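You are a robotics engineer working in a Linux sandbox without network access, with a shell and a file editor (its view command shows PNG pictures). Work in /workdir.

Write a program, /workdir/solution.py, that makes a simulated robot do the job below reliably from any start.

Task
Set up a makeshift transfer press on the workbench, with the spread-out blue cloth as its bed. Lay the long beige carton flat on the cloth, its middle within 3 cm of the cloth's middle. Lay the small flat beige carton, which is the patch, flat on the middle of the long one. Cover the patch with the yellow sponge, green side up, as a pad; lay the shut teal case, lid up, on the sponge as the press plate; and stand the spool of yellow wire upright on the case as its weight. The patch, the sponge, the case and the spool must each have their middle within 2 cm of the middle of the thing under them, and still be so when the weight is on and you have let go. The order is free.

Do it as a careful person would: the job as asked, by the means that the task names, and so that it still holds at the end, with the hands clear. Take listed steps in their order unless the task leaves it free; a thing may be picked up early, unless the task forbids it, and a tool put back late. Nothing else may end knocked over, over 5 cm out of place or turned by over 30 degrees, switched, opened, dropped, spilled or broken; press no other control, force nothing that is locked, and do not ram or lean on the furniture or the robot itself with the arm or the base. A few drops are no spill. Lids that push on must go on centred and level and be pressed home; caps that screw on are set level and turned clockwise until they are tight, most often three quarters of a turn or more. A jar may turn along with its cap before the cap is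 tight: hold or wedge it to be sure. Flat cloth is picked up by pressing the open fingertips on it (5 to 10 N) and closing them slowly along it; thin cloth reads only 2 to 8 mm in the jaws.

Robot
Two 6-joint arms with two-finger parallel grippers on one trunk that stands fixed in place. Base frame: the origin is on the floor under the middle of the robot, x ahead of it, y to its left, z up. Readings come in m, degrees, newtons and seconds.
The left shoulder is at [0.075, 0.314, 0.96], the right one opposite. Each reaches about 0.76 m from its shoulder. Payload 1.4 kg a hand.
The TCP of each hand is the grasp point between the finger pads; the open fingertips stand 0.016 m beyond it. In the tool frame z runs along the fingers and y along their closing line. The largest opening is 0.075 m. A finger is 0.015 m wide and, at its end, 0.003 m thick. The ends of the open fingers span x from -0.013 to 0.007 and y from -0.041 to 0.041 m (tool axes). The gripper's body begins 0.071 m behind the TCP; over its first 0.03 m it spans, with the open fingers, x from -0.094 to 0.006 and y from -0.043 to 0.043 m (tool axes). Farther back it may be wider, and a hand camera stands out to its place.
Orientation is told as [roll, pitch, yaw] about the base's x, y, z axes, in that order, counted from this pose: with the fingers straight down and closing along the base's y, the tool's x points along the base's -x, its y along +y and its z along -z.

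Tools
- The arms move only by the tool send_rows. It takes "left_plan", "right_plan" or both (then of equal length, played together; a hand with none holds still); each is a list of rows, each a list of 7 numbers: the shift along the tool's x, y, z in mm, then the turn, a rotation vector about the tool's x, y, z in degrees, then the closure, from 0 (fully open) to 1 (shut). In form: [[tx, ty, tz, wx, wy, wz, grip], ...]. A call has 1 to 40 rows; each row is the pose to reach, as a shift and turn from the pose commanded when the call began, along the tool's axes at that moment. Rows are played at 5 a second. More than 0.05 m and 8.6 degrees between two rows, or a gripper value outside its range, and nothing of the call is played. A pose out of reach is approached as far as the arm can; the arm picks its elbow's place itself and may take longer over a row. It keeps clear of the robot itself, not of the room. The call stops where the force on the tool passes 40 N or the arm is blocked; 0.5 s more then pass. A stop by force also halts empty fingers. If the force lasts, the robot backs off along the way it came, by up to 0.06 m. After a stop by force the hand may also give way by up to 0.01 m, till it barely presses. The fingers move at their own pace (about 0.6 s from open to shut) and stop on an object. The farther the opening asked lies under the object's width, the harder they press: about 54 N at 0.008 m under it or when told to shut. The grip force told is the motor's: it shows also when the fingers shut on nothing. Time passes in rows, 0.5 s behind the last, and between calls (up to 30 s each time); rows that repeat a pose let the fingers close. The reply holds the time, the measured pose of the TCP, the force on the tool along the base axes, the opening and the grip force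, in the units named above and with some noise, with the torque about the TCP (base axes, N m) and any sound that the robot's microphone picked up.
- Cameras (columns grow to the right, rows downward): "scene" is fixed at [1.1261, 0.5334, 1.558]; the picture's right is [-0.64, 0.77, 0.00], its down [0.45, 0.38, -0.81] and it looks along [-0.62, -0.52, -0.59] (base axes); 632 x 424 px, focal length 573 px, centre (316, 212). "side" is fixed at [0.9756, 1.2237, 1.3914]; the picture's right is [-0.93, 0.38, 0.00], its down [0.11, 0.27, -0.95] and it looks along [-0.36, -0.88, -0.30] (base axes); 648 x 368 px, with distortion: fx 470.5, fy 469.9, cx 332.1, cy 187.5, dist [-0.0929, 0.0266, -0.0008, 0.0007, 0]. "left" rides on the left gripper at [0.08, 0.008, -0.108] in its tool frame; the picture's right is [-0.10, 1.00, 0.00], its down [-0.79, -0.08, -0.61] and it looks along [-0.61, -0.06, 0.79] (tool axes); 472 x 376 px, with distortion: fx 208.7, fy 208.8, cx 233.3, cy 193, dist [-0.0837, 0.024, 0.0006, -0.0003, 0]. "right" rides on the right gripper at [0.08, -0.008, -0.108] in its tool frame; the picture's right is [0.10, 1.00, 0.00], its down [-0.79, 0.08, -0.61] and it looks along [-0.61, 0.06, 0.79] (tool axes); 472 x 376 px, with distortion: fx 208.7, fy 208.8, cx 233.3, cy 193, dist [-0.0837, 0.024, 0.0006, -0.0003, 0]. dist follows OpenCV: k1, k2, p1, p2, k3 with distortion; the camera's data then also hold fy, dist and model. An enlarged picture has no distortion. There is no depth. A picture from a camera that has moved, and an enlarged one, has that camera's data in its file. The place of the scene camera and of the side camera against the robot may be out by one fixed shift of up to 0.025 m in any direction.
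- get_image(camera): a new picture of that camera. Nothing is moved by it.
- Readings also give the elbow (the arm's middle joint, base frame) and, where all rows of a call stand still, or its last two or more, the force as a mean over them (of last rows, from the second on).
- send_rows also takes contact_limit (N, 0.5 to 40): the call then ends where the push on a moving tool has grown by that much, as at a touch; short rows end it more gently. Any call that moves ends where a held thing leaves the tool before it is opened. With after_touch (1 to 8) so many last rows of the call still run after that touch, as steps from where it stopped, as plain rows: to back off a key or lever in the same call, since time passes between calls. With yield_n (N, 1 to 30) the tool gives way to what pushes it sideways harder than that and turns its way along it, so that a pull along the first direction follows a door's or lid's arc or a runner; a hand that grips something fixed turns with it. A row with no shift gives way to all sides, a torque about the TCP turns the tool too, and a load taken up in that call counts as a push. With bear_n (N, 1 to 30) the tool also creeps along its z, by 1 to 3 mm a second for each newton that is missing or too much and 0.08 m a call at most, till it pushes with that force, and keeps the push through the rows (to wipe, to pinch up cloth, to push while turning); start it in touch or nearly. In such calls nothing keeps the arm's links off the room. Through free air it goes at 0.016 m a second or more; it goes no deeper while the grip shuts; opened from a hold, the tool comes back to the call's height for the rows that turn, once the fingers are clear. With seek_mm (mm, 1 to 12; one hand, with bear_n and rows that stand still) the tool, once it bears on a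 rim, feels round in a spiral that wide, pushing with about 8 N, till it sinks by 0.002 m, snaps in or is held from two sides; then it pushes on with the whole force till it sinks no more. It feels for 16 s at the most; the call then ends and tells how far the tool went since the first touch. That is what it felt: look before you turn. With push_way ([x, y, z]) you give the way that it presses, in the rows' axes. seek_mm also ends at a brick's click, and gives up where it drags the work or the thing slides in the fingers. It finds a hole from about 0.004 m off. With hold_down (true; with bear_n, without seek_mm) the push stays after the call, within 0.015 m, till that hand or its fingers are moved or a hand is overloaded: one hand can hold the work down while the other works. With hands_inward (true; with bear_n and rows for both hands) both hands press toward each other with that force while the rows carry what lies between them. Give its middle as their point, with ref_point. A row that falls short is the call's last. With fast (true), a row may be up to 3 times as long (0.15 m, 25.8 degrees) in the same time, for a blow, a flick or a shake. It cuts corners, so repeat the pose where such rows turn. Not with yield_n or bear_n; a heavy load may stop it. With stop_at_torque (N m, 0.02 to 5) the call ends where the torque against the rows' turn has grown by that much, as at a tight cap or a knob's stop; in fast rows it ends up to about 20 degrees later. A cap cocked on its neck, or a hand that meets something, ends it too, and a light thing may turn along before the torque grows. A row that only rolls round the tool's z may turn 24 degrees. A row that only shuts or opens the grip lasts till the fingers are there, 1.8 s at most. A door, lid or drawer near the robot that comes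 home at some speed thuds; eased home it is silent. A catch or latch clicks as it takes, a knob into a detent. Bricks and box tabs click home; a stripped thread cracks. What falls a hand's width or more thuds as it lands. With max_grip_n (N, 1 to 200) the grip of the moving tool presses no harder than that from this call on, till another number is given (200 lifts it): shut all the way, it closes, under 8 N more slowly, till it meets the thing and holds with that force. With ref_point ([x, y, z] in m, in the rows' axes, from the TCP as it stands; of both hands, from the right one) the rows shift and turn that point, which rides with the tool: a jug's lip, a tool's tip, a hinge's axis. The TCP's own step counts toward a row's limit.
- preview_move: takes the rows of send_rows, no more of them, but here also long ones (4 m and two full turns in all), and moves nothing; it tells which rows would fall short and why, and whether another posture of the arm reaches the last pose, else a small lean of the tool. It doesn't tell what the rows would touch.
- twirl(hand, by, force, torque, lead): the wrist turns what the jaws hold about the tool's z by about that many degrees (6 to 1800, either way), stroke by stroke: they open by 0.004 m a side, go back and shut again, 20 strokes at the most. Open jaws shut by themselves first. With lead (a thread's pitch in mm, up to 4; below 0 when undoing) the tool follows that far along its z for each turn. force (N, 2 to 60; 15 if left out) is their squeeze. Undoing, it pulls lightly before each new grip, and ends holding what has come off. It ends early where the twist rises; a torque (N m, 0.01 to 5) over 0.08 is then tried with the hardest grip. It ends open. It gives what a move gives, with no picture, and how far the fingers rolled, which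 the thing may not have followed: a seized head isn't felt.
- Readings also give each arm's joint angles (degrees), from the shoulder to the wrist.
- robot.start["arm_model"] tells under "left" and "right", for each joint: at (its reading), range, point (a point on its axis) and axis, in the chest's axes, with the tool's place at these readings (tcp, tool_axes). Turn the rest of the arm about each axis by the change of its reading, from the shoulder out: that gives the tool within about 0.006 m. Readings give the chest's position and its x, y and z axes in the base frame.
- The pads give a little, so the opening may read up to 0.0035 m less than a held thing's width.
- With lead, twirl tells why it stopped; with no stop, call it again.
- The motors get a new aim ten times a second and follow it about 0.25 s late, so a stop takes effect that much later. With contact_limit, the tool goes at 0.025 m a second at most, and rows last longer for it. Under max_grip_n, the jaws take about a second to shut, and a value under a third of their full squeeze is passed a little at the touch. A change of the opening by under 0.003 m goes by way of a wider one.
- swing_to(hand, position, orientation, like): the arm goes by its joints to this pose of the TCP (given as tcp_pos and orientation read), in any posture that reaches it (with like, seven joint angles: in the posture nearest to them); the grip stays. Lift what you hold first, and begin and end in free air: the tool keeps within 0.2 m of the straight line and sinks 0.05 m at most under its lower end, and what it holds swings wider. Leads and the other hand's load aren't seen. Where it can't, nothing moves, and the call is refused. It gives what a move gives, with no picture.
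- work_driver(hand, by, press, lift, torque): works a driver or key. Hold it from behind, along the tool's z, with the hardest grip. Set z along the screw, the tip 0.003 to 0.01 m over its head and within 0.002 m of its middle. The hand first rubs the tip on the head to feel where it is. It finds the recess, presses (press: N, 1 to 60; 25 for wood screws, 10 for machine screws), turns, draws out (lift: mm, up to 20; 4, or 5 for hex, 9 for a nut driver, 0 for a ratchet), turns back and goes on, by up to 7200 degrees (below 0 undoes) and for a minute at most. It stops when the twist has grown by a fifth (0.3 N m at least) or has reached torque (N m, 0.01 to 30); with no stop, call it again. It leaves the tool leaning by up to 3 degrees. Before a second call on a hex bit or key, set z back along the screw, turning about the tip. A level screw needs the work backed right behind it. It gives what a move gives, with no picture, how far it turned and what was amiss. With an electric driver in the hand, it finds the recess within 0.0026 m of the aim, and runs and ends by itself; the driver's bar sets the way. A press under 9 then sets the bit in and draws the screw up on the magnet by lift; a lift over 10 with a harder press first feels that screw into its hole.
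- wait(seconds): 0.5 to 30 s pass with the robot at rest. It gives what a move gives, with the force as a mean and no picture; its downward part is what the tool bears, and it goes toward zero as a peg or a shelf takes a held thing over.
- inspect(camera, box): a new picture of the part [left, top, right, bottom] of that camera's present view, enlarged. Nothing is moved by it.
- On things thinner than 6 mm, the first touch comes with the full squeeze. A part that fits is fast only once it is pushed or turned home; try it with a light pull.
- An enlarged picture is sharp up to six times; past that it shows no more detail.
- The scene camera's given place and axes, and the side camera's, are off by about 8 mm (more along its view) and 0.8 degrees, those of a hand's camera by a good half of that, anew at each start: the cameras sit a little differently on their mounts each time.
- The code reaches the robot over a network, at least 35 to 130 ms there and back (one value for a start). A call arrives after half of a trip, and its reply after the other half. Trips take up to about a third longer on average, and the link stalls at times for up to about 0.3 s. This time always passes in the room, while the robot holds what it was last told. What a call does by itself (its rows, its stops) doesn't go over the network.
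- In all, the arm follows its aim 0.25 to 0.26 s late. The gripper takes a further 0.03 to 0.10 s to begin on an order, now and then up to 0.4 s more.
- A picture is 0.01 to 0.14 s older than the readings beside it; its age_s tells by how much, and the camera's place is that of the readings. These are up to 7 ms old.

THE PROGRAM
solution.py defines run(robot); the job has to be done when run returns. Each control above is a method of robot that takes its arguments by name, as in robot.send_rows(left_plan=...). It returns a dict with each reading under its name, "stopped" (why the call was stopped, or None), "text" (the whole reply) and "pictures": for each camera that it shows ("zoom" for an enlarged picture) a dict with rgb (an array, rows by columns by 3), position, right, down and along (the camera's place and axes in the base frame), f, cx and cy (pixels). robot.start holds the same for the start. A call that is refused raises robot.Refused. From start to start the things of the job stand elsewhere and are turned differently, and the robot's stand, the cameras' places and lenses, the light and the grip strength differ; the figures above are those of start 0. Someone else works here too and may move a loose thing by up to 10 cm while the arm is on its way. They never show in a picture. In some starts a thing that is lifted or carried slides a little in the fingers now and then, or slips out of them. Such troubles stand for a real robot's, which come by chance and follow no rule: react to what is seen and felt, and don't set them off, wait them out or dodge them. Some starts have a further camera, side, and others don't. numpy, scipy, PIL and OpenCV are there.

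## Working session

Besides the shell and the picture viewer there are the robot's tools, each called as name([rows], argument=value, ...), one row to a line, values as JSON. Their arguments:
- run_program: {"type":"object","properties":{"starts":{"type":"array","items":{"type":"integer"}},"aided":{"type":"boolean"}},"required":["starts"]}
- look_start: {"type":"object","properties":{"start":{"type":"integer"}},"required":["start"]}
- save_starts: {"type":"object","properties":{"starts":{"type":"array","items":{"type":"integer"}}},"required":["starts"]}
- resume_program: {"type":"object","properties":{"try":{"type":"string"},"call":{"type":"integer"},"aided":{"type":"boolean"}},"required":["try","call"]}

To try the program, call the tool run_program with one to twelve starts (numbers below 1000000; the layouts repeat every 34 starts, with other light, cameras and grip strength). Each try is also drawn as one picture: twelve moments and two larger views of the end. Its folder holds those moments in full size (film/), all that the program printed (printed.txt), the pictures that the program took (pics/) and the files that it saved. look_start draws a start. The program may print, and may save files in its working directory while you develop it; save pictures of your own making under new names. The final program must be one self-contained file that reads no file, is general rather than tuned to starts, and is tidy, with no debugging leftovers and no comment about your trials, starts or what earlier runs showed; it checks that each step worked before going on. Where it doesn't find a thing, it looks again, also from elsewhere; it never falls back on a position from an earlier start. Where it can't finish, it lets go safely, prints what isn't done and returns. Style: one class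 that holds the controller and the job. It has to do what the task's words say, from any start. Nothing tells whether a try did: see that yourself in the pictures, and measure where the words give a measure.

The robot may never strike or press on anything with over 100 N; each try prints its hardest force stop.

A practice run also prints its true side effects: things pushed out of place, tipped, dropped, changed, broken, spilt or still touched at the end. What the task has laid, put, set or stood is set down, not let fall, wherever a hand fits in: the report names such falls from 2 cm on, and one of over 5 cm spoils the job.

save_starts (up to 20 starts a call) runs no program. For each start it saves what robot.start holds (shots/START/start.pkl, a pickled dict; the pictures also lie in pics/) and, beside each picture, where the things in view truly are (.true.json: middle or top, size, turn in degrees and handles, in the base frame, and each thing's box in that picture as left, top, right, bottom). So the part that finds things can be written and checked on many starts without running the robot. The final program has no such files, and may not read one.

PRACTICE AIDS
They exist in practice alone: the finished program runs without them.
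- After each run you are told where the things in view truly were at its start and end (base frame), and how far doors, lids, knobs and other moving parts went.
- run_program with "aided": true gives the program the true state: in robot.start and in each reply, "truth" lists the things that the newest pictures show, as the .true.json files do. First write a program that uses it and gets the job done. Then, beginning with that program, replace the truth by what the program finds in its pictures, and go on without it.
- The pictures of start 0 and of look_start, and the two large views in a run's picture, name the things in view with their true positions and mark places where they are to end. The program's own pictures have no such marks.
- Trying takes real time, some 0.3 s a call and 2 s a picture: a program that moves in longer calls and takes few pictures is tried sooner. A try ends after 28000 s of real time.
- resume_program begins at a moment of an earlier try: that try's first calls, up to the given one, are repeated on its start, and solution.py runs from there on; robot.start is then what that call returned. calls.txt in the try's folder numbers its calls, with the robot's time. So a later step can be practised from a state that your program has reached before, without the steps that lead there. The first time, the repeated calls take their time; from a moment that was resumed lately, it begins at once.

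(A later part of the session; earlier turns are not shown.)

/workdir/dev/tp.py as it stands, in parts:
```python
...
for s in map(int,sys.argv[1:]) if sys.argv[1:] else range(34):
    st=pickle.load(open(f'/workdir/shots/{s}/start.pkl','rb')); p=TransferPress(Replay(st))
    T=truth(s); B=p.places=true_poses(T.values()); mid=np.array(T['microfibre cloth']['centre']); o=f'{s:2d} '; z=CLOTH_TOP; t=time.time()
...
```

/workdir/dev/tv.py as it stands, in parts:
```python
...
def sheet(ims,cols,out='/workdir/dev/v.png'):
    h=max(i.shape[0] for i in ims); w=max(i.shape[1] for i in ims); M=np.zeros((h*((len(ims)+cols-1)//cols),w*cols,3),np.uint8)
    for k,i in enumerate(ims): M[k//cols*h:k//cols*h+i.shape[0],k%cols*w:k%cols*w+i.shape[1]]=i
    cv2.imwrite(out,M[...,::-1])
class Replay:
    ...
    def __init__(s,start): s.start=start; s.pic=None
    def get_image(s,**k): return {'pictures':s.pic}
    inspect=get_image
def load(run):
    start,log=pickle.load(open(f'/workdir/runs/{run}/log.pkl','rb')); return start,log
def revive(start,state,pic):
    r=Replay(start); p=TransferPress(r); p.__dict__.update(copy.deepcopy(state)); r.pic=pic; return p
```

```bash
cd /workdir/runs; cut -c1-230 015_start1/verbose.txt | head -110
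```

```text
[2] glide left [ 496.3  301.3 1020. ] y-180 t30.0 miss [ 0.1 -0.8 -3. ] calls 1 slack 61 F [-1.2, 0.1, -1.4] gap 0.0749
[4] glide right [ 494.1 -299.2 1033.9] y-180 t30.0 miss [-0.2  0.4 -3.2] calls 1 slack 55 F [7.2, 0.0, 3.7] gap 0.0748
[5] travel left [ 340.   300.8 1080. ] y-180 t28.0 miss [-1.1 -0.4  2.1] calls 1 slack 32 F [1.7, 0.8, -0.2] gap 0.0749
[6] travel right [ 340.  -299.5 1080. ] y-180 t28.0 miss [-0.4  0.9  2.3] calls 1 slack 32 F [4.1, 0.6, 4.4] gap 0.0748
[7] survey [471.7 -56.8] [0.474, -0.069, 0.903] []
[7]        sponge [ 482.3 -394.2  900. ] y-0 t0.0 TRUE [ 481. -404.  916.] y90 tNone
[7]        spool [ 731.4 -278.9  900. ] y51 t0.0 TRUE [ 730. -289.  920.] y29 t0
[7]        case [441.2 169.6 900. ] y-1 t0.0 TRUE [445. 155. 908.] y180 t0
[7]        patch [554.2 154.3 900. ] y20 t0.0 TRUE [556. 140. 906.] y20 t0
[7]        long carton [741.1  80.  900. ] y-0 t0.0 TRUE [741.  67. 908.] y180 t0
[7] == move ['long carton', True] clock 9.9 real 8
[7] == pick ['long carton', 'left'] clock 9.9 real 8
[8] travel left [ 396.1    8.7 1000. ] y139 t24.0 miss [ 0.3  1.1 -1.2] calls 1 slack 49 F [-3.9, 3.9, -2.5] gap 0.0749
[10] calib left [ 3.6 -4.3 -3.7] {'scene': array([ 0.1, -0.2,  4.9]), 'right': array([ 0.1, -0.2,  5. ]), 'side': array([ 0.2, -0.3,  4.8]), 'left': array([ 0.1, -0.2,  5.1])}
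[11] travel left [ 653.3   83.5 1002.4] y175 t52.0 miss [ 0.8 -1.7  4.9] calls 1 slack 8 F [-12.3, 5.6, -3.6] gap 0.0749
[13] look left True err [-8.8  9.3  6.9] [ 0.2 -1.  -0.3] {'long carton': 0.88}
[13]        long carton [741.1  80.  900. ] y0 t0.0 TRUE [741.  67. 908.] y180 t0
[14] glide left [674.5  81.  946. ] y175 t55.0 miss [-0.   0.2  0.4] calls 1 slack 9 F [-5.3, 2.6, -0.6] gap 0.0749
[16] look left True err [-6.9 11.8  5.2] [ 0.6 -0.6 -0.8] {'long carton': 0.87}
[16]        long carton [741.1  80.  900. ] y-0 t0.0 TRUE [741.  67. 908.] y180 t0
[17] glide left [684.3  80.9 921.9] y175 t55.0 miss [ 1.  -0.2  1. ] calls 1 slack 9 F [1.8, -0.6, 1.6] gap 0.0749
[18] grip left (1.0, 30) 0.0489 28.3
[19] glide left [680.1  83.4 961.6] y175 t55.2 miss [ -6.1   1.7 -25.3] calls 1 slack 2 F [-3.8, 1.7, -2.4] gap 0.0489
[19] == put ['left', True] clock 34.5 real 30
[20] travel left [429.9 -20.5 967.6] y139 t55.2 miss [-0.3  0.1  4.6] calls 1 slack 157 F [4.8, -3.9, -1.1] gap 0.0489
[22] look left False err [-6.9 11.8  5.2] [ 0.6 -0.6 -0.8] {}
[22]        held long carton 0.99 [-16.5   1.4  61. ] [475.4 -58.3 950.9] y-40 t0.5 TRUE [474. -70. 958.] y139 t1
[23] glide left [425.8 -18.9 939.1] y139 t55.3 miss [-0.5  1.3  1.9] calls 1 slack 162 F [1.3, -0.2, 1.0] gap 0.0489
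[25] look left False err [-6.9 11.8  5.2] [ 0.6 -0.6 -0.8] {}
[25]        held long carton 0.98 [-15.8  -0.7  60.2] [469.2 -56.4 920.1] y-41 t0.6 TRUE [470. -67. 928.] y139 t2
[26] glide left [427.7 -18.1 925.1] y138 t55.4 miss [ 0.4 -1.4  2.2] calls 1 slack 156 F [-1.7, 1.0, 0.3] gap 0.0489
[27] grip left (0.0,) 0.075 0.0
[28] glide left [411.3  -4.6 989.9] y138 t56.5 miss [ 2.6 -2.7  4.6] calls 1 slack 161 F [1.3, 0.2, -3.2] gap 0.075
[30] look left True err [-8.8 11.   6.2] [-0.3 -1.1  0.5] {'long carton': 1.0}
[30]        long carton [472.1 -58.2 906. ] y-42 t0.0 TRUE [474. -69. 913.] y139 t0
[31] travel left [ 340.   300.8 1080. ] y-180 t28.0 miss [-1.4 -0.5  1. ] calls 1 slack 33 F [2.0, -0.5, 1.0] gap 0.075
[33] survey [471.8 -56.8] [0.474, -0.069, 0.903] ['long carton']
[33]        sponge [ 482.3 -394.2  900. ] y0 t0.0 TRUE [ 481. -404.  916.] y90 tNone
[33]        spool [ 731.4 -278.9  900. ] y51 t0.0 TRUE [ 730. -289.  920.] y29 t0
[33]        case [440.7 169.7 900. ] y0 t0.0 TRUE [445. 155. 908.] y180 t0
[33]        patch [554.3 154.3 900. ] y19 t0.0 TRUE [556. 140. 906.] y20 t0
[33]        long carton [471.  -56.7 904.5] y-42 t0.8 TRUE [474. -69. 913.] y139 t0
[33] == move ['patch', True] clock 56.1 real 49
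[33] == pick ['patch', 'left'] clock 56.1 real 49
[34] travel left [529.6 149.4 999.8] y-169 t32.0 miss [-0.5  0.   0.4] calls 1 slack 27 F [-5.7, 3.2, -2.4] gap 0.075
[36] look left True err [-7.1 11.2  8.5] [ 0.4 -1.1  0.1] {'patch': 0.96}
[36]        patch [554.3 154.3 900. ] y20 t0.0 TRUE [556. 140. 906.] y20 t0
[37] glide left [544.7 152.3 942. ] y-168 t32.0 miss [ 1.1 -0.2  0.2] calls 1 slack 45 F [0.0, -0.8, 1.9] gap 0.075
[39] look left True err [-7.6  9.5  6.4] [ 0.5 -1.5  0.1] {'patch': 0.96}
[39]        patch [554.3 154.3 900. ] y20 t0.0 TRUE [556. 140. 906.] y20 t0
[40] glide left [550.4 153.5 919.8] y-168 t32.0 miss [-0.1 -0.5  0.6] calls 1 slack 47 F [1.1, -2.0, 2.9] gap 0.0749
[41] grip left (1.0, 15) 0.0297 11.7
[42] glide left [551.4 154.  960. ] y-168 t32.1 miss [-1.6 -0.1 -2.1] calls 1 slack 29 F [-6.6, 2.5, -2.1] gap 0.0297
[42] == put ['left', True] clock 73.0 real 60
[43] travel left [468.8 -54.9 980.4] y139 t32.1 miss [-0.4  0.6  1.1] calls 1 slack 5 F [-3.9, 4.3, -3.4] gap 0.0297
[45] look left True err [2.2 4.  1.8] [ 0.4 -0.7  0.1] {'long carton': 0.88}
[45]        long carton [471.  -56.7 904.5] y-42 t0.8 TRUE [474. -69. 913.] y139 t0
[45]        held patch 0.77 [ 7.8  2.  18.8] [482.  -60.3 956.9] y-35 t3.6 TRUE [474. -67. 965.] y-40 t2
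[49] glide left [468.3 -55.4 952.7] y141 t30.9 miss [-2.2  0.3 -0.5] calls 4 slack 23 F [-1.4, 2.4, -1.3] gap 0.0297
[51] look left True err [-6.3  8.9  1.8] [-0.4 -0.3  0.5] {'long carton': 0.97}
[51]        long carton [471.  -56.7 904.5] y-42 t0.8 TRUE [474. -69. 913.] y139 t0
[51]        held patch 0.68 [ 6.4  1.6 16.3] [460.5 -50.9 934.9] y-37 t5.9 TRUE [461. -63. 940.] y-41 t2
[51] put RAISED Setback('the patch cannot be set on the pile as it is held')
[51] move RAISED Setback('the patch cannot be set on the pile as it is held')
[52] glide left [457.9 -49.9 972.3] y140 t30.1 miss [-0.3 -0.3  4. ] calls 1 slack 14 F [-1.4, 2.4, -1.3] gap 0.0297
[52] == put ['left', False] clock 87.7 real 74
[53] travel left [350.9  43.5 963.5] y140 t24.7 miss [ 1.6 -0.1 -2.8] calls 1 slack 75 F [2.5, -3.5, 1.2] gap 0.0297
[55] look left False err [-6.3  8.9  1.8] [-0.4 -0.3  0.5] {}
[55]        held patch 0.67 [ 7.8  0.2 18.4] [352.1  42.3 940.8] y-41 t7.7 TRUE [354.  31. 949.] y-41 t8
[56] glide left [349.6  44.9 937.8] y139 t30.8 miss [-0.1 -0.6  1.5] calls 1 slack 106 F [5.1, -3.2, 0.5] gap 0.0297
[58] look left False err [-6.3  8.9  1.8] [-0.4 -0.3  0.5] {}
[58]        held patch 0.92 [ 7.9 -0.1 18.1] [351.3  42.6 919.4] y-41 t1.0 TRUE [353.  33. 928.] y-41 t1
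[59] glide left [349.9  45.2 923.6] y139 t31.5 miss [0.3 0.4 0.6] calls 1 slack 114 F [3.8, -3.8, 2.2] gap 0.0297
[60] grip left (0.0,) 0.0749 0.1
[61] glide left [337.4  55.8 983.9] y138 t31.4 miss [1.1 0.7 0.4] calls 1 slack 87 F [-1.7, 1.2, -4.6] gap 0.0749
[63] look left True err [-6.1  8.1  6.4] [-0.6 -1.1  0.6] {'patch': 1.0}
[63]        patch [352.1  43.7 906. ] y-42 t0.0 TRUE [353.  33. 911.] y-41 t0
[64] travel left [ 340.   300.8 1080. ] y-180 t28.0 miss [0.3 0.9 1.2] calls 1 slack 33 F [2.9, -1.2, 1.6] gap 0.0749
[66] survey [471.9 -56.6] [0.474, -0.069, 0.903] ['long carton']
[66]        sponge [ 482.3 -394.2  900. ] y0 t0.0 TRUE [ 481. -404.  916.] y90 tNone
[66]        spool [ 731.4 -278.9  900. ] y50 t0.0 TRUE [ 730. -289.  920.] y29 t0
[66]        case [440.7 169.7 900. ] y0 t0.0 TRUE [445. 155. 908.] y180 t0
[66]        long carton [469.5 -56.6 903.3] y-42 t1.0 TRUE [474. -69. 913.] y139 t0
[66]        patch [350.5  46.  906. ] y-41 t0.0 TRUE [353.  33. 911.] y-41 t0
[66] == move ['patch', True] clock 107.6 real 92
[66] == pick ['patch', 'left'] clock 107.6 real 92
[67] travel left [ 331.4   62.4 1007.3] y139 t32.0 miss [-1.1 -2.1 -3.9] calls 1 slack 79 F [-4.0, 4.4, -2.5] gap 0.0749
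[69] look left True err [-7.4 11.5  7.1] [-0.5 -1.4  0.6] {'patch': 0.99}
[69]        patch [350.5  46.  906. ] y-42 t0.0 TRUE [353.  33. 911.] y-41 t0
[70] glide left [343.5  52.3 948. ] y138 t32.0 miss [-0.2 -0.5  3.8] calls 1 slack 104 F [-0.1, -1.1, 1.4] gap 0.0749
[72] look left True err [-8.5 11.3  6.1] [-0.5 -2.   0.6] {'patch': 0.99}
[72]        patch [350.5  46.  906. ] y-42 t0.0 TRUE [353.  33. 911.] y-41 t0
[73] glide left [347.6  48.6 927.3] y138 t32.0 miss [ 0.3  0.8 -0.6] calls 1 slack 111 F [-1.0, -0.2, 1.7] gap 0.0749
[74] grip left (1.0, 15) 0.0296 12.3
[75] glide left [348.1  49.1 965.5] y138 t32.1 miss [-0.6  0.7 -0.4] calls 1 slack 94 F [3.2, -1.6, -1.1] gap 0.0296
[75] == put ['left', True] clock 124.7 real 111
[76] travel left [466.6 -54.  978.8] y139 t32.1 miss [-0.2 -0.3  0.2] calls 1 slack 4 F [-6.7, 5.9, -3.9] gap 0.0296
[78] look left True err [ 1.7 -0.7  0.6] [-0.6 -0.9  0.7] {'long carton': 0.89}
[78]        long carton [469.5 -56.6 903.3] y-42 t1.0 TRUE [474. -69. 913.] y139 t0
[78]        held patch 0.64 [ 7.8  0.1 18.2] [478.9 -68.  954. ] y-39 t1.4 TRUE [472. -70. 963.] y-40 t0
[82] glide left [467.8 -54.8 950.9] y139 t30.1 miss [ 0.  -0.3 -0.2] calls 4 slack 23 F [0.8, -0.1, 1.5] gap 0.0296
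[84] look left True err [-8.1  8.   1.1] [-0.6 -0.2  0.6] {'long carton': 1.0}
[84]        long carton [469.5 -56.6 903.3] y-42 t1.0 TRUE [474. -69. 913.] y139 t0
[84]        held patch 0.75 [ 7.1 -0.2 14.3] [458.4 -47.3 935.3] y-40 t5.5 TRUE [463. -59. 940.] y-40 t2
[84] put RAISED Setback('the patch cannot be set on the pile as it is held')
[84] move RAISED Setback('the patch cannot be set on the pile as it is held')
[85] glide left [458.  -46.4 971.2] y139 t29.5 miss [-0.1  0.2 -1.1] calls 1 slack 14 F [-4.3, 2.2, -1.2] gap 0.0296
[85] == put ['left', False] clock 138.7 real 124
[86] travel left [352.8  43.4 961.9] y139 t24.0 miss [-0.9  0.1 -5. ] calls 1 slack 74 F [-1.5, 0.8, -1.2] gap 0.0296
[88] look left False err [-8.1  8.   1.1] [-0.6 -0.2  0.6] {}
```

```bash
cd /workdir/dev; cat show.py; cut -c1-200 ../runs/015_start1/verbose.txt | sed -n '118,215p' | grep -v "spool\|case\|travel\|glide"; python show.py 015_start1 45 51 78 84
```

```text
# show.py run call... : overlays as logged
from tv import *
start,log=load(sys.argv[1]); ims=[]
for kind,n,b,args,pic,truth,a in log:
    if str(n) not in sys.argv[2:]: continue
    p=revive(start,a,pic)
    if kind=='survey':
        v=p.view_of('scene',list(pic.values())[0]); v.pose=p.scene_pose if p.scene_pose is not None else v.pose; im=draw(p,v,p.places,z=1)
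    else:
        h=args[0]; v=p.hand_view(h,np.zeros((1,3)),0); poses={k:p.places[k] for k in (args[1] if kind=='look' else []) if k in p.places}
        if h in p.held: poses[p.held[h][0]]=p.tool(h)@p.held[h][1]
        im=draw(p,v,poses,p.screens(LAYERS,h),z=1)
    cv2.putText(im,str(n),(4,16),0,.5,(255,255,0)); ims.append(im)
sheet(ims,min(3,len(ims)))
[96] look left True err [-9.1  6.9  6.7] [-0.6 -1.   0.7] {'patch': 1.0}
[96]        patch [351.7  43.3 906. ] y-40 t0.0 TRUE [356.  35. 911.] y-40 t0
[99] survey [472.4 -56.1] [0.474, -0.069, 0.903] ['long carton']
[99]        sponge [ 482.3 -394.2  900. ] y0 t0.0 TRUE [ 481. -404.  916.] y90 tNone
[99]        long carton [468.4 -56.4 902.5] y-42 t1.0 TRUE [474. -69. 913.] y139 t0
[99]        patch [353.4  47.6 906. ] y-39 t0.0 TRUE [356.  35. 911.] y-40 t0
[99] == move ['patch', True] clock 158.2 real 142
[99] == pick ['patch', 'left'] clock 158.2 real 142
[102] look left True err [-7.8 10.9  7. ] [-0.7 -1.4  0.7] {'patch': 1.0}
[102]        patch [353.4  47.6 906. ] y-40 t0.0 TRUE [356.  35. 911.] y-40 t0
[105] look left True err [-7.6 12.4  6.4] [-0.6 -1.9  0.6] {'patch': 0.99}
[105]        patch [353.4  47.6 906. ] y-40 t0.0 TRUE [356.  35. 911.] y-40 t0
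[107] grip left (1.0, 15) 0.0298 9.8
[108] == put ['left', True] clock 175.1 real 162
[111] look left True err [-8.4  9.6 -0.3] [-0.4 -0.7  0.6] {'long carton': 0.77}
[111]        long carton [468.4 -56.4 902.5] y-42 t1.0 TRUE [474. -69. 913.] y139 t0
[111]        held patch 0.62 [ 7.8  0.2 17.2] [464.4 -57.7 948.4] y-40 t0.5 TRUE [469. -69. 958.] y-40 t1
[117] look left True err [-8.5  7.3 -2.4] [-0.   2.1  0.3] {'long carton': 0.84}
[117]        long carton [468.4 -56.4 902.5] y-42 t1.0 TRUE [474. -69. 913.] y139 t0
[117]        held patch 0.73 [ 8.4  0.2 16.5] [467.9 -57.6 934.7] y-40 t2.2 TRUE [472. -70. 946.] y-41 t0
[119] grip left (0.0,) 0.0749 0.2
[122] look left True err [-8.   6.5  0.6] [-0.2  0.3  0.4] {'long carton': 1.0, 'patch': 0.56}
[122]        long carton [468.5 -56.5 902.7] y-41 t1.5 TRUE [473. -69. 913.] y139 t0
[122]        patch [467.9 -56.9 917.8] y-41 t0.2 TRUE [472. -69. 927.] y-41 t0
[125] survey [472.3 -56.4] [0.473, -0.068, 0.903] ['long carton', 'patch']
[125]        sponge [ 482.3 -394.2  900. ] y0 t0.0 TRUE [ 481. -404.  916.] y90 tNone
[125]        long carton [468.1 -56.2 902.4] y-42 t1.1 TRUE [473. -69. 913.] y139 t0
[125]        patch [468.1 -57.7 917.7] y-41 t0.7 TRUE [472. -69. 927.] y-41 t0
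[125] == move ['sponge', True] clock 200.3 real 186
[125] == pick ['sponge', 'right'] clock 200.3 real 186
[131] calib right [0.6 2.9 7.8] {'scene': array([ 0.1, -0.2,  4.9]), 'right': array([ 0.1, -0.2,  5. ]), 'side': array([ 0.2, -0.3,  4.8]), 'left': array([ 0.1, -0.2,  5.1])}
[134] look right True err [-1.3  8.8  8.5] [-0.  -2.6 -0.1] {'sponge': 0.95}
[134]        sponge [ 482.3 -394.2  900. ] y-2 t0.0 TRUE [ 481. -404.  916.] y90 tNone
[140] look right True err [ 0.4 10.7  7.9] [-0.1 -2.9 -0.1] {'sponge': 0.98}
[140]        sponge [ 482.3 -394.2  900. ] y-2 t0.0 TRUE [ 481. -404.  916.] y90 tNone
[145] grip right (1.0, 6) 0.0332 4.4
[146] == put ['right', True] clock 244.9 real 241
[149] look right False err [ 0.4 10.7  7.9] [-0.1 -2.9 -0.1] {'long carton': 0.82, 'patch': 0.26}
[149]        long carton [468.1 -56.2 902.4] y-42 t1.1 TRUE [473. -69. 913.] y139 t0
[149]        patch [468.1 -57.7 917.7] y-41 t0.7 TRUE [472. -69. 927.] y-41 t0
[149]        held sponge 0.41 [22.5  0.  24.2] [481.6 -66.1 971.1] y28 t1.5 TRUE [488. -81. 969.] y90 tNone
[149] put RAISED Setback('the pile is not as it was')
[149] move RAISED Setback('the pile is not as it was')
[150] grip right (0.0,) 0.0745 0.2
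[154] survey [472.3 -56.4] [0.473, -0.068, 0.903] ['long carton']
[154]        long carton [467.7 -56.1 902.1] y-42 t1.1 TRUE [473. -69. 913.] y139 t0
[154]        sponge [447.2 -56.  906. ] y43 t0.0 TRUE [486. -72. 949.] y90 tNone
[154]        patch [ 510.4 -106.5  906. ] y139 t0.0 TRUE [472. -69. 927.] y-41 t0
[154] == move ['patch', True] clock 258.8 real 268
[154] == pick ['patch', 'left'] clock 258.8 real 268
[157] look left False err [-8.   6.5  0.6] [-0.2  0.3  0.4] {'patch': 0.05}
[157]        patch [ 510.4 -106.5  906. ] y139 t0.0 TRUE [472. -69. 927.] y-41 t0
[157] pick RAISED Setback('the patch is not where it was')
[157] move RAISED Setback('the patch is not where it was')
[160] survey [472.3 -56.4] [0.473, -0.068, 0.903] ['long carton']
[160]        long carton [467.4 -56.1 901.9] y-42 t1.1 TRUE [473. -69. 913.] y139 t0
[160]        sponge [447.2 -56.  906. ] y43 t0.0 TRUE [486. -72. 949.] y90 tNone
[160]        patch [ 510.6 -106.6  906. ] y139 t0.0 TRUE [472. -69. 927.] y-41 t0
[160] == move ['patch', True] clock 272.6 real 278
[160] == pick ['patch', 'left'] clock 272.6 real 278
[163] look left False err [-8.   6.5  0.6] [-0.2  0.3  0.4] {'patch': 0.36}
[163]        patch [ 510.6 -106.6  906. ] y139 t0.0 TRUE [472. -69. 927.] y-41 t0
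[163] pick RAISED Setback('the patch is not where it was')
[163] move RAISED Setback('the patch is not where it was')
[166] survey [472.2 -56.4] [0.473, -0.068, 0.903] ['long carton']
[166]        long carton [467.1 -56.1 901.7] y-42 t1.2 TRUE [473. -69. 913.] y139 t0Traceback (most recent call last):
  File "/workdir/dev/show.py", line 10, in <module>
    h=args[0]; v=p.hand_view(h,np.zeros((1,3)),0); poses={k:p.places[k] for k in (args[1] if kind=='look' else []) if k in p.places}
                 ~~~~~~~~~~~^^^^^^^^^^^^^^^^^^^^^
  File "/workdir/dev/main.py", line 817, in hand_view
    self.settle(hand)
    ~~~~~~~~~~~^^^^^^
  File "/workdir/dev/main.py", line 589, in settle
    self.readings = self.robot.wait(seconds=0.7)
                    ^^^^^^^^^^^^^^^
AttributeError: 'Replay' object has no attribute 'wait'
```

View /workdir/dev/v.png

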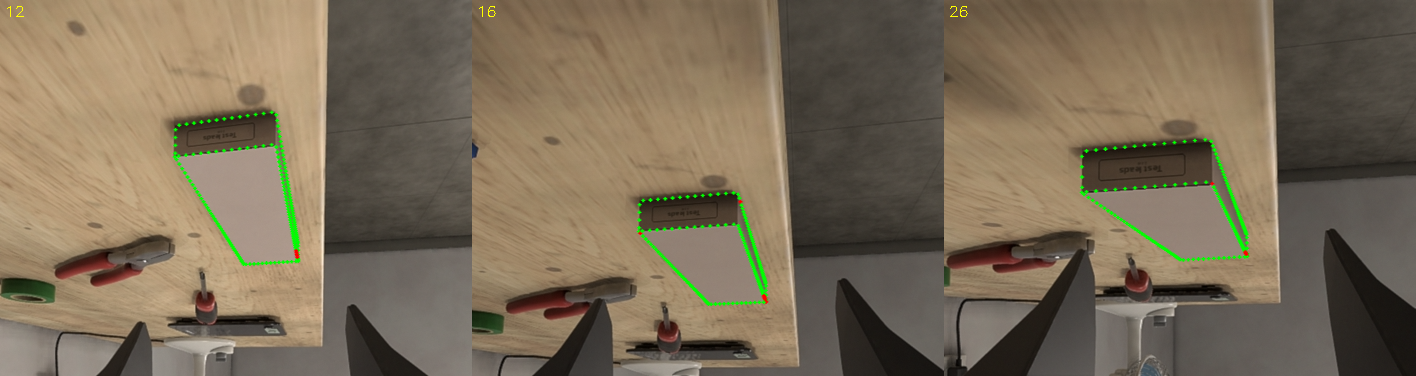

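```bash
cd /workdir/dev; sed -i 's/r.pic=pic; return p/r.pic=pic; p.settle=lambda h: None; return p/' tv.py; python show.py 015_start1 45 51 78 117 122 149
```

```text
(no output)
```

View /workdir/dev/v.png

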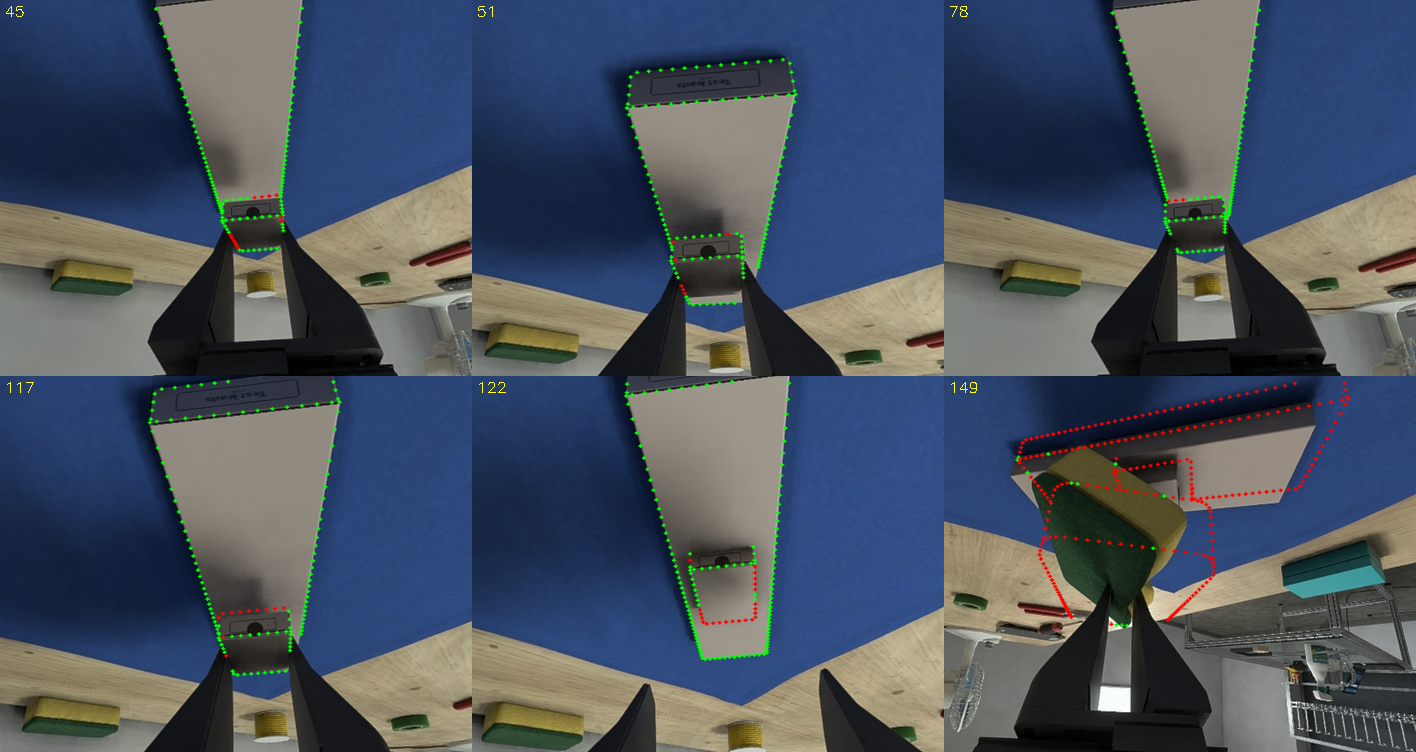

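```bash
cd /workdir/dev; grep -n "" ../runs/015_start1/verbose.txt | sed -n '/== pick ..sponge/,/== put/p' | cut -c1-200 | head -20; sed -n '135,150p' ../runs/015_start1/calls.txt | cut -c1-200; python show.py 015_start1 134 140; ls ../runs/015_start1/ ../runs/015_start1/film
```

```text
161:[125] == pick ['sponge', 'right'] clock 200.3 real 186
162:[126] travel right [ 386.2 -107.3 1000. ] y-149 t24.0 miss [ 2.1  1.8 -0.7] calls 1 slack 59 F [-3.1, -3.4, -2.3] gap 0.0748
163:[129] travel right [ 347.8  -53.6 1000. ] y-139 t24.0 miss [0.9 0.2 0. ] calls 1 slack 59 F [2.5, -0.3, 0.3] gap 0.0748
164:[131] calib right [0.6 2.9 7.8] {'scene': array([ 0.1, -0.2,  4.9]), 'right': array([ 0.1, -0.2,  5. ]), 'side': array([ 0.2, -0.3,  4.8]), 'left': array([ 0.1, -0.2,  5.1])}
165:[132] travel right [ 457.2 -394.2 1005.3] y-180 t32.0 miss [-1.1 11.5  0.8] calls 1 slack 76 F [-1.4, 5.0, 0.5] gap 0.0746
166:[134] look right True err [-1.3  8.8  8.5] [-0.  -2.6 -0.1] {'sponge': 0.95}
167:[134]        sponge [ 482.3 -394.2  900. ] y-2 t0.0 TRUE [ 481. -404.  916.] y90 tNone
168:[138] glide right [ 468.7 -393.8  962. ] y178 t32.0 miss [ 4.1 19.2 -5.5] calls 4 slack 90 F [-1.9, 12.0, 2.3] gap 0.0737
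169:[140] look right True err [ 0.4 10.7  7.9] [-0.1 -2.9 -0.1] {'sponge': 0.98}
170:[140]        sponge [ 482.3 -394.2  900. ] y-2 t0.0 TRUE [ 481. -404.  916.] y90 tNone
171:[144] glide right [ 478.4 -394.   925.3] y178 t32.0 miss [ 5.1 19.2 11.1] calls 4 slack 104 F [-6.0, 14.4, 12.5] gap 0.074
172:[145] grip right (1.0, 6) 0.0332 4.4
173:[146] glide right [ 487.  -394.3  972.7] y-180 t34.6 miss [-15.    1.4 -22.5] calls 1 slack 90 F [-8.8, 7.6, -3.7] gap 0.0274
174:[146] == put ['right', True] clock 244.9 real 241
135 216.8 s send_rows
136 220.2 s send_rows
137 222.8 s send_rows
138 225.5 s send_rows
139 226.8 s wait
140 226.8 s inspect
141 229.8 s send_rows
142 233.3 s send_rows
143 236.5 s send_rows
144 239.8 s send_rows
145 243.1 s send_rows
146 244.9 s send_rows
147 251.7 s send_rows
148 252.9 s wait
149 253.0 s inspect
150 254.8 s send_rows
../runs/015_start1/:
calls.txt
film
film.png
log.pkl
pics
printed.txt
solution.py
verbose.txt

../runs/015_start1/film:
00_0s.png
01_61s.png
02_137s.png
03_253s.png
04_326s.png
05_388s.png
06_454s.png
07_544s.png
08_662s.png
09_782s.png
10_870s.png
11_949s.png
```

View /workdir/dev/v.png

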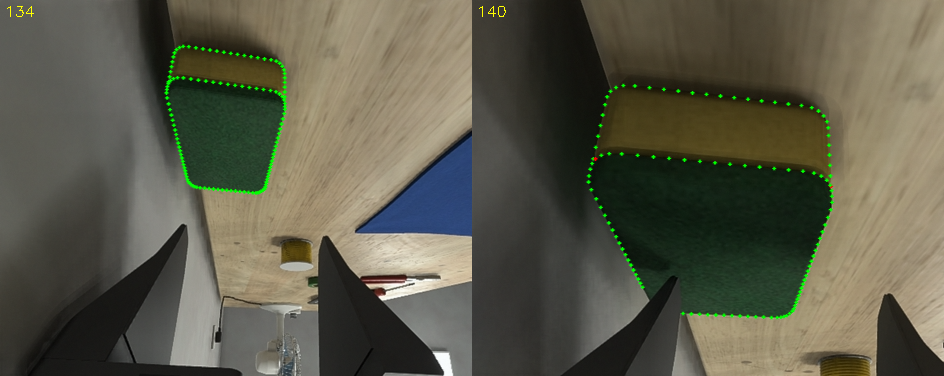

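```bash
cd /workdir/dev; cat > t9.py <<'E'
from tv import *
ims=[]
for s in map(int,sys.argv[1:]):
    st=pickle.load(open(f'/workdir/shots/{s}/start.pkl','rb')); im=cv2.resize(st['pictures']['scene']['rgb'],(474,318),interpolation=cv2.INTER_AREA); cv2.putText(im,str(s),(4,16),0,.6,(255,255,0),2); ims.append(im)
sheet(ims,4)
E
python t9.py 0 1 2 4 5 9 18 21 22 26 29 30; cut -c1-220 ../runs/015_start5/verbose.txt | sed -n '5,50p'
```

```text
[7] survey [561.6 -71.2] [0.574, -0.069, 0.903] []
[7]        spool [ 736.9 -335.   900. ] y48 t0.0 TRUE [ 750. -330.  920.] y187 t0
[7]        sponge [ 546.2 -347.6  900. ] y0 t0.0 TRUE [ 559. -344.  916.] y90 tNone
[7]        case [560.4 154.2 900. ] y-1 t0.0 TRUE [572. 155. 908.] y180 t0
[7]        patch [634.9 120.1 900. ] y178 t0.0 TRUE [646. 122. 906.] y0 t0
[7]        long carton [819.8 185.1 900. ] y-0 t0.0 TRUE [830. 187. 908.] y180 t0
[7] == move ['long carton', True] clock 9.8 real 8
[7] == draw_nearer ['long carton', 'left', 'pinch'] clock 9.8 real 8
[8] travel left [ 429.8   26.4 1000. ] y143 t24.0 miss [-0.8 -0.2  0.9] calls 1 slack 43 F [-7.5, 6.5, -4.0] gap 0.0751
[10] calib left [-6.5 -0.4  6.2] {'scene': array([ 0.1, -0.2,  5. ]), 'right': array([ 0.1, -0.3,  5.2]), 'left': array([ 0.2, -0.3,  5.2]), 'side': array([ 0.1, -0.2,  4.8])}
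[11] travel left [ 710.2  196.1 1003.3] y165 t56.0 miss [ 1.9 -1.6  5.6] calls 1 slack 4 F [4.3, -1.9, 2.0] gap 0.0751
[13] look left True err [-6.8 -6.6 -5.9] [-0.1 -0.2  0.1] {'long carton': 0.89}
[13]        long carton [819.8 185.1 900. ] y-1 t0.0 TRUE [830. 187. 908.] y180 t0
[14] glide left [723.8 189.8 946. ] y169 t56.0 miss [-0.7  1.7  1.7] calls 1 slack 4 F [1.1, 0.4, 1.7] gap 0.0751
[16] look left True err [-14.2   2.3   0. ] [ 0.6  0.6 -0.9] {'long carton': 0.98}
[16]        long carton [819.8 185.1 900. ] y-1 t0.0 TRUE [830. 187. 908.] y180 t0
[16] draw_nearer RAISED Setback('the long carton lies otherwise than thought')
[16] move RAISED Setback('the long carton lies otherwise than thought')
[17] travel left [ 340.   299.8 1080. ] y180 t28.0 miss [-0.8  0.3 -2.9] calls 1 slack 35 F [-0.5, -0.8, -1.8] gap 0.0751
[18] survey [561.7 -71.2] [0.574, -0.069, 0.903] []
[18]        spool [ 737.  -334.9  900. ] y46 t0.0 TRUE [ 750. -330.  920.] y187 t0
[18]        sponge [ 546.1 -347.5  900. ] y0 t0.0 TRUE [ 559. -344.  916.] y90 tNone
[18]        case [560.2 154.4 900. ] y-0 t0.0 TRUE [572. 155. 908.] y180 t0
[18]        patch [634.9 120.1 900. ] y178 t0.0 TRUE [646. 122. 906.] y0 t0
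[18]        long carton [819.4 185.  900. ] y-0 t0.0 TRUE [830. 187. 908.] y180 t0
[18] == move ['long carton', True] clock 34.3 real 25
[18] == draw_nearer ['long carton', 'left', 'press'] clock 34.3 real 25
[19] grip left (1.0, 10) 0.0 0.1
[20] travel left [ 710.4  192.3 1008.3] y92 t62.0 miss [ 1.3 -1.9  4.6] calls 1 slack 34 F [-9.0, 2.6, -1.4] gap 0.0
[22] look left True err [-15.6   3.2  -0.7] [ 0.2  0.1 -1.3] {'long carton': 0.93}
[22]        long carton [819.4 185.  900. ] y-0 t0.0 TRUE [830. 187. 908.] y180 t0
[23] glide left [737.2 186.2 946. ] y92 t62.0 miss [ 0.  -0.7  0.1] calls 1 slack 23 F [-6.3, 1.1, 0.7] gap 0.0
[25] look left True err [-14.6   3.1  -2.2] [ 0.1 -0.  -1.5] {'long carton': 0.98}
[25]        long carton [819.4 185.  900. ] y-0 t0.0 TRUE [830. 187. 908.] y180 t0
[26] glide left [744.9 184.7 932.3] y92 t62.0 miss [-0.9 -0.3 -1.1] calls 1 slack 19 F [-8.9, 2.6, -0.9] gap 0.0
[28] glide left [698.1 192.7 979. ] y91 t63.4 miss [ -3.6   1.1 -12.1] calls 1 slack 56 F [-0.4, 0.2, -3.9] gap 0.0
[29] grip left (0.0,) 0.0747 0.1
[30] glide left [ 694.   194.1 1028.4] y92 t61.0 miss [ 1.1 -0.1 -0.2] calls 1 slack 34 F [-2.0, 0.8, -3.4] gap 0.0747
[31] travel left [ 340.   299.8 1080. ] y180 t28.0 miss [-1.6 -0.4  3.9] calls 1 slack 32 F [2.7, -0.4, 1.6] gap 0.0747
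[32] survey [561.7 -71.2] [0.574, -0.069, 0.903] []
[32]        spool [ 737.  -334.9  900. ] y46 t0.0 TRUE [ 750. -330.  920.] y187 t0
[32]        sponge [ 546.1 -347.6  900. ] y0 t0.0 TRUE [ 559. -344.  916.] y90 tNone
[32]        case [560.2 154.4 900. ] y-0 t0.0 TRUE [572. 155. 908.] y180 t0
[32]        patch [634.9 120.  900. ] y178 t0.0 TRUE [646. 122. 906.] y0 t0
[32]        long carton [781.  192.8 900. ] y-1 t0.0 TRUE [792. 194. 908.] y179 t0
[32] == move ['long carton', True] clock 69.6 real 47
```

View /workdir/dev/v.png

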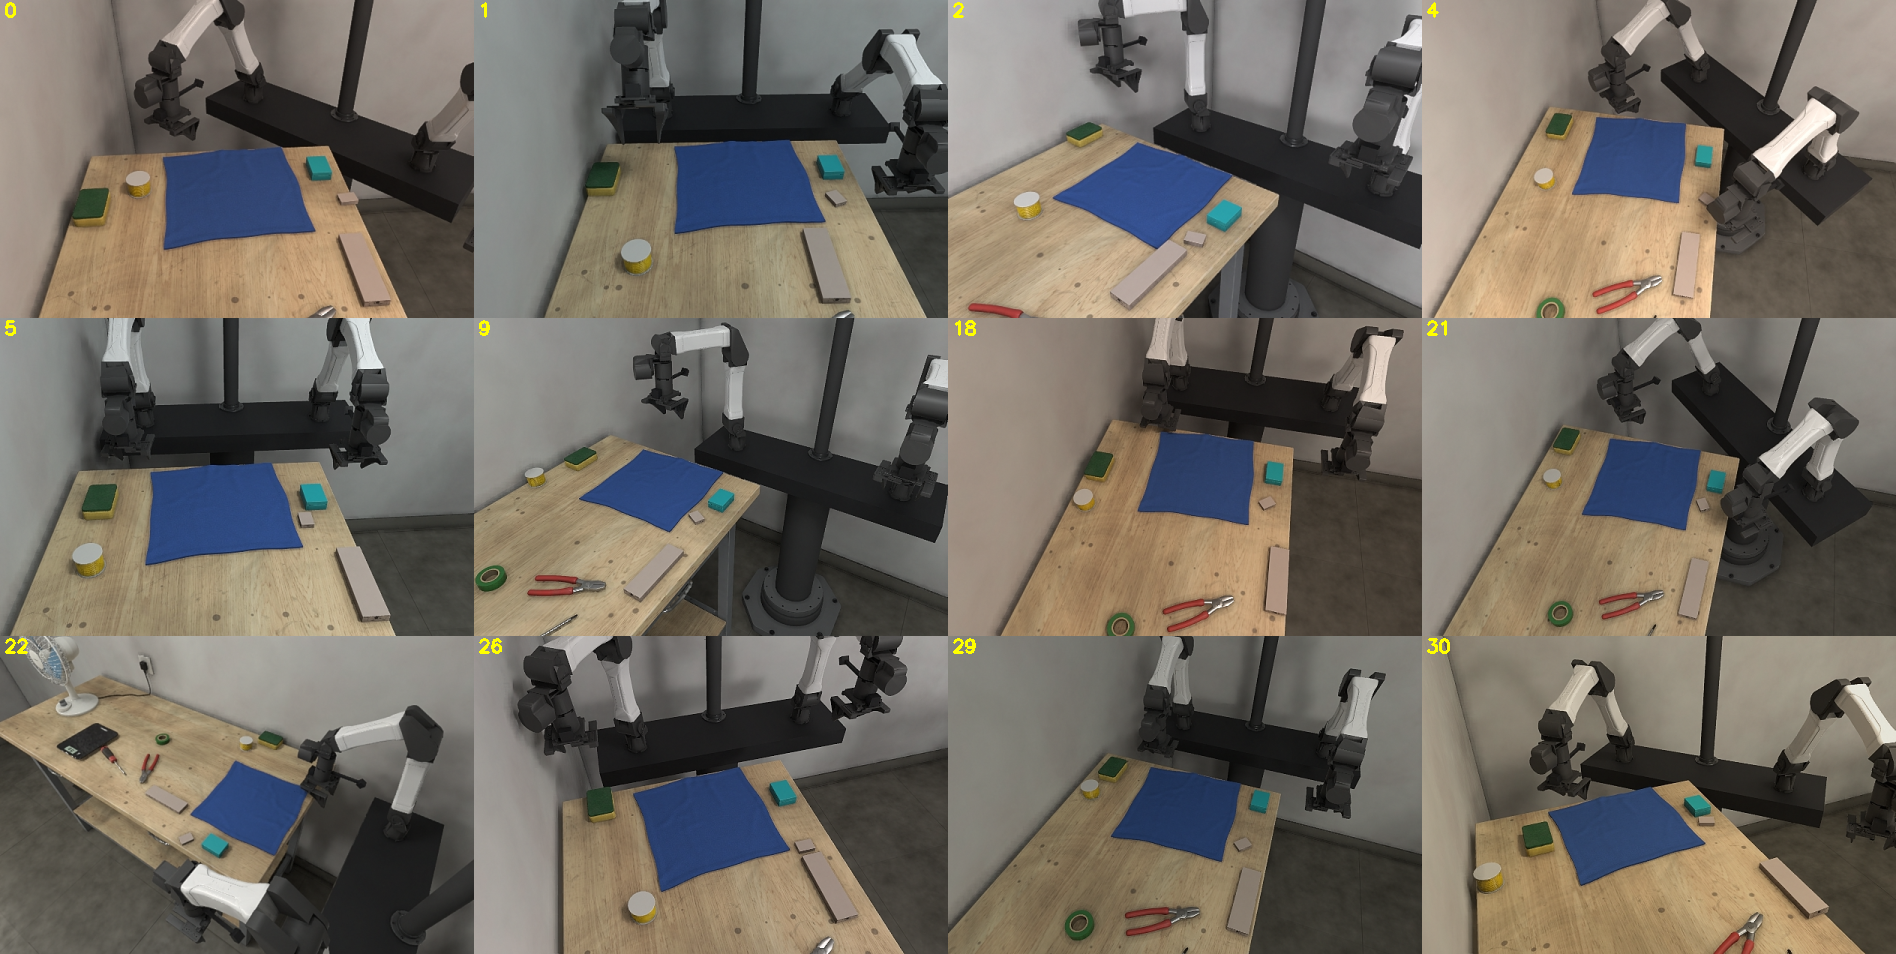

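```bash
cd /workdir/dev; cut -c1-220 ../runs/015_start5/verbose.txt | sed -n '51,85p' | grep -v "spool\|sponge\|case\|patch"; echo; cut -c1-220 ../runs/015_start4/verbose.txt | grep -v "TRUE.*" | sed -n '5,200p' | grep -n "==\|RAISED\|!!\|grip" | cut -c1-150
```

```text
[32] == pick ['long carton', 'left'] clock 69.6 real 47
[33] travel left [ 692.2  202.  1001.9] y169 t55.0 miss [-0.5 -1.2  3.7] calls 1 slack 4 F [-5.8, 1.0, -1.2] gap 0.0747
[35] look left True err [-12.8   1.   -2.5] [ 0.2 -0.1 -1.6] {'long carton': 0.82}
[35]        long carton [781.  192.8 900. ] y-2 t0.0 TRUE [792. 194. 908.] y179 t0
[36] glide left [714.7 198.  946. ] y168 t55.0 miss [ 0.  -0.4 -0.3] calls 1 slack 5 F [-0.6, -1.0, 1.0] gap 0.0747
[38] look left True err [-15.5  -1.5  -0.9] [ 0.2  0.3 -1.7] {'long carton': 0.9}
[38]        long carton [781.  192.8 900. ] y-1 t0.0 TRUE [792. 194. 908.] y179 t0
[41] glide left [724.3 195.2 921.9] y169 t55.0 miss [ 1.   0.5 -1.2] calls 3 slack 2 F [1.6, 0.5, 0.4] gap 0.0747
[42] grip left (1.0, 30) 0.0486 27.4
[43] glide left [711.4 196.7 963.7] y169 t55.1 miss [ -7.4   2.5 -21.4] calls 1 slack 2 F [10.1, -1.6, -1.3] gap 0.0486
[43] == put ['left', True] clock 90.2 real 60
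[44] travel left [517.5 -38.5 969.7] y143 t55.1 miss [ 3.6 -2.2  2.8] calls 1 slack 87 F [9.2, -6.4, 0.1] gap 0.0486
[46] look left False err [-15.5  -1.5  -0.9] [ 0.2  0.3 -1.7] {}
[46]        held long carton 0.83 [ 0.7 -3.5 67.6] [563.5 -76.6 933.5] y-32 t11.1 TRUE [582. -74. 955.] y142 t1
[46] put RAISED Setback('the long carton cannot be set on the pile as it is held')
[46] move RAISED Setback('the long carton cannot be set on the pile as it is held')
[47] glide left [520.7 -41.1 992.2] y144 t55.7 miss [-0.4  0.1 -0.7] calls 1 slack 75 F [3.5, -1.8, -3.2] gap 0.0486
[47] == put ['left', False] clock 99.1 real 67
[48] travel left [ 353.6 -196.   973.2] y121 t66.8 miss [-0.7  1.2 -0.6] calls 1 slack 128 F [3.4, -4.4, -1.7] gap 0.0486
[50] look left False err [-15.5  -1.5  -0.9] [ 0.2  0.3 -1.7] {}
[50]        held long carton 0.57 [ 2.1 -2.8 64.7] [ 379.4 -246.9  944.9] y-56 t0.6 TRUE [ 396. -245.  962.] y119 t10
[52] glide left [ 354.6 -199.2  945.5] y121 t66.7 miss [-0.5 -0.7 -2.6] calls 2 slack 134 F [-0.4, 1.4, 0.6] gap 0.0486
[54] look left False err [-15.5  -1.5  -0.9] [ 0.2  0.3 -1.7] {}
[54]        held long carton 0.47 [ 2.5 -3.  65.2] [ 381.2 -252.1  914.7] y-55 t0.5 TRUE [ 398. -249.  933.] y119 t11
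[55] glide left [ 354.6 -199.1  932.7] y120 t66.1 miss [0.  0.2 2.3] calls 1 slack 136 F [0.1, -0.2, 1.5] gap 0.0486
[56] grip left (0.0,) 0.0746 0.0
[57] glide left [ 342.6 -177.6  999.3] y120 t67.7 miss [ 1.4 -0.6  1.6] calls 1 slack 139 F [4.9, -5.9, -1.8] gap 0.0746
[59] look left False err [-15.5  -1.5  -0.9] [ 0.2  0.3 -1.7] {'long carton': 0.41}
[59]        long carton [ 381.7 -251.   906. ] y-55 t0.0 TRUE [ 314. -179.    8.] y-14 t0
[60] travel left [ 340.   299.8 1080. ] y180 t28.0 miss [1.4 0.5 3.5] calls 1 slack 34 F [-0.6, -1.0, -1.9] gap 0.0746
[61] survey [561.7 -71.1] [0.574, -0.069, 0.903] []

2:[7] == move ['long carton', True] clock 10.4 real 8
3:[7] == pick ['long carton', 'left'] clock 10.4 real 8
11:[19] grip left (1.0, 30) 0.0488 29.4
13:[20] == put ['left', True] clock 38.5 real 27
14:[21]    !! send_rows stopped in row 13 (left hand): the held thing left the tool; the commanded pose is now the measured one ['clock: 41.6', "left 
15:[22] travel RAISED Setback('stopped in row 13 (left hand): the held thing left the tool; the commanded pose is now the measured one')
16:[22] put RAISED Setback('stopped in row 13 (left hand): the held thing left the tool; the commanded pose is now the measured one')
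17:[22] move RAISED Setback('stopped in row 13 (left hand): the held thing left the tool; the commanded pose is now the measured one')
18:[23] grip left (0.0,) 0.0751 0.1
21:[25] == move ['long carton', True] clock 48.2 real 34
22:[25] == pick ['long carton', 'left'] clock 48.2 real 34
28:[35] grip left (1.0, 30) 0.0488 29.1
30:[36] == put ['left', True] clock 67.5 real 47
36:[49] grip left (0.0,) 0.0753 0.0
41:[55] == move ['patch', True] clock 99.4 real 84
42:[55] == pick ['patch', 'left'] clock 99.4 real 84
48:[63] grip left (1.0, 15) 0.043 14.2
50:[64] == put ['left', True] clock 116.3 real 94
56:[73] grip left (0.0,) 0.0751 0.1
61:[79] == move ['sponge', True] clock 142.1 real 116
62:[79] == pick ['sponge', 'right'] clock 142.1 real 116
71:[93] grip right (1.0, 6) 0.0561 3.9
73:[94] == put ['right', True] clock 168.7 real 139
79:[102] grip right (0.0,) 0.0749 0.0
84:[108] == move ['case', True] clock 191.2 real 176
85:[108] == pick ['case', 'right'] clock 191.2 real 176
91:[116] grip right (1.0, 20) 0.0499 18.1
93:[117] == put ['right', True] clock 209.0 real 189
99:[127] grip right (0.0,) 0.0747 0.0
104:[133] == move ['spool', True] clock 234.2 real 220
105:[133] == draw_nearer ['spool', 'right', 'press'] clock 234.2 real 221
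106:[134] grip right (1.0, 10) 0.0 0.1
113:[147] grip right (0.0,) 0.0751 0.0
117:[151] == move ['spool', True] clock 274.6 real 248
118:[151] == pick ['spool', 'right'] clock 274.6 real 248
124:[160] grip right (1.0, 20) 0.0544 15.7
126:[161] == put ['right', True] clock 294.3 real 272
132:[172] grip right (0.0,) 0.0748 0.1
137:[181] == look_around [] clock 320.5 real 331
```

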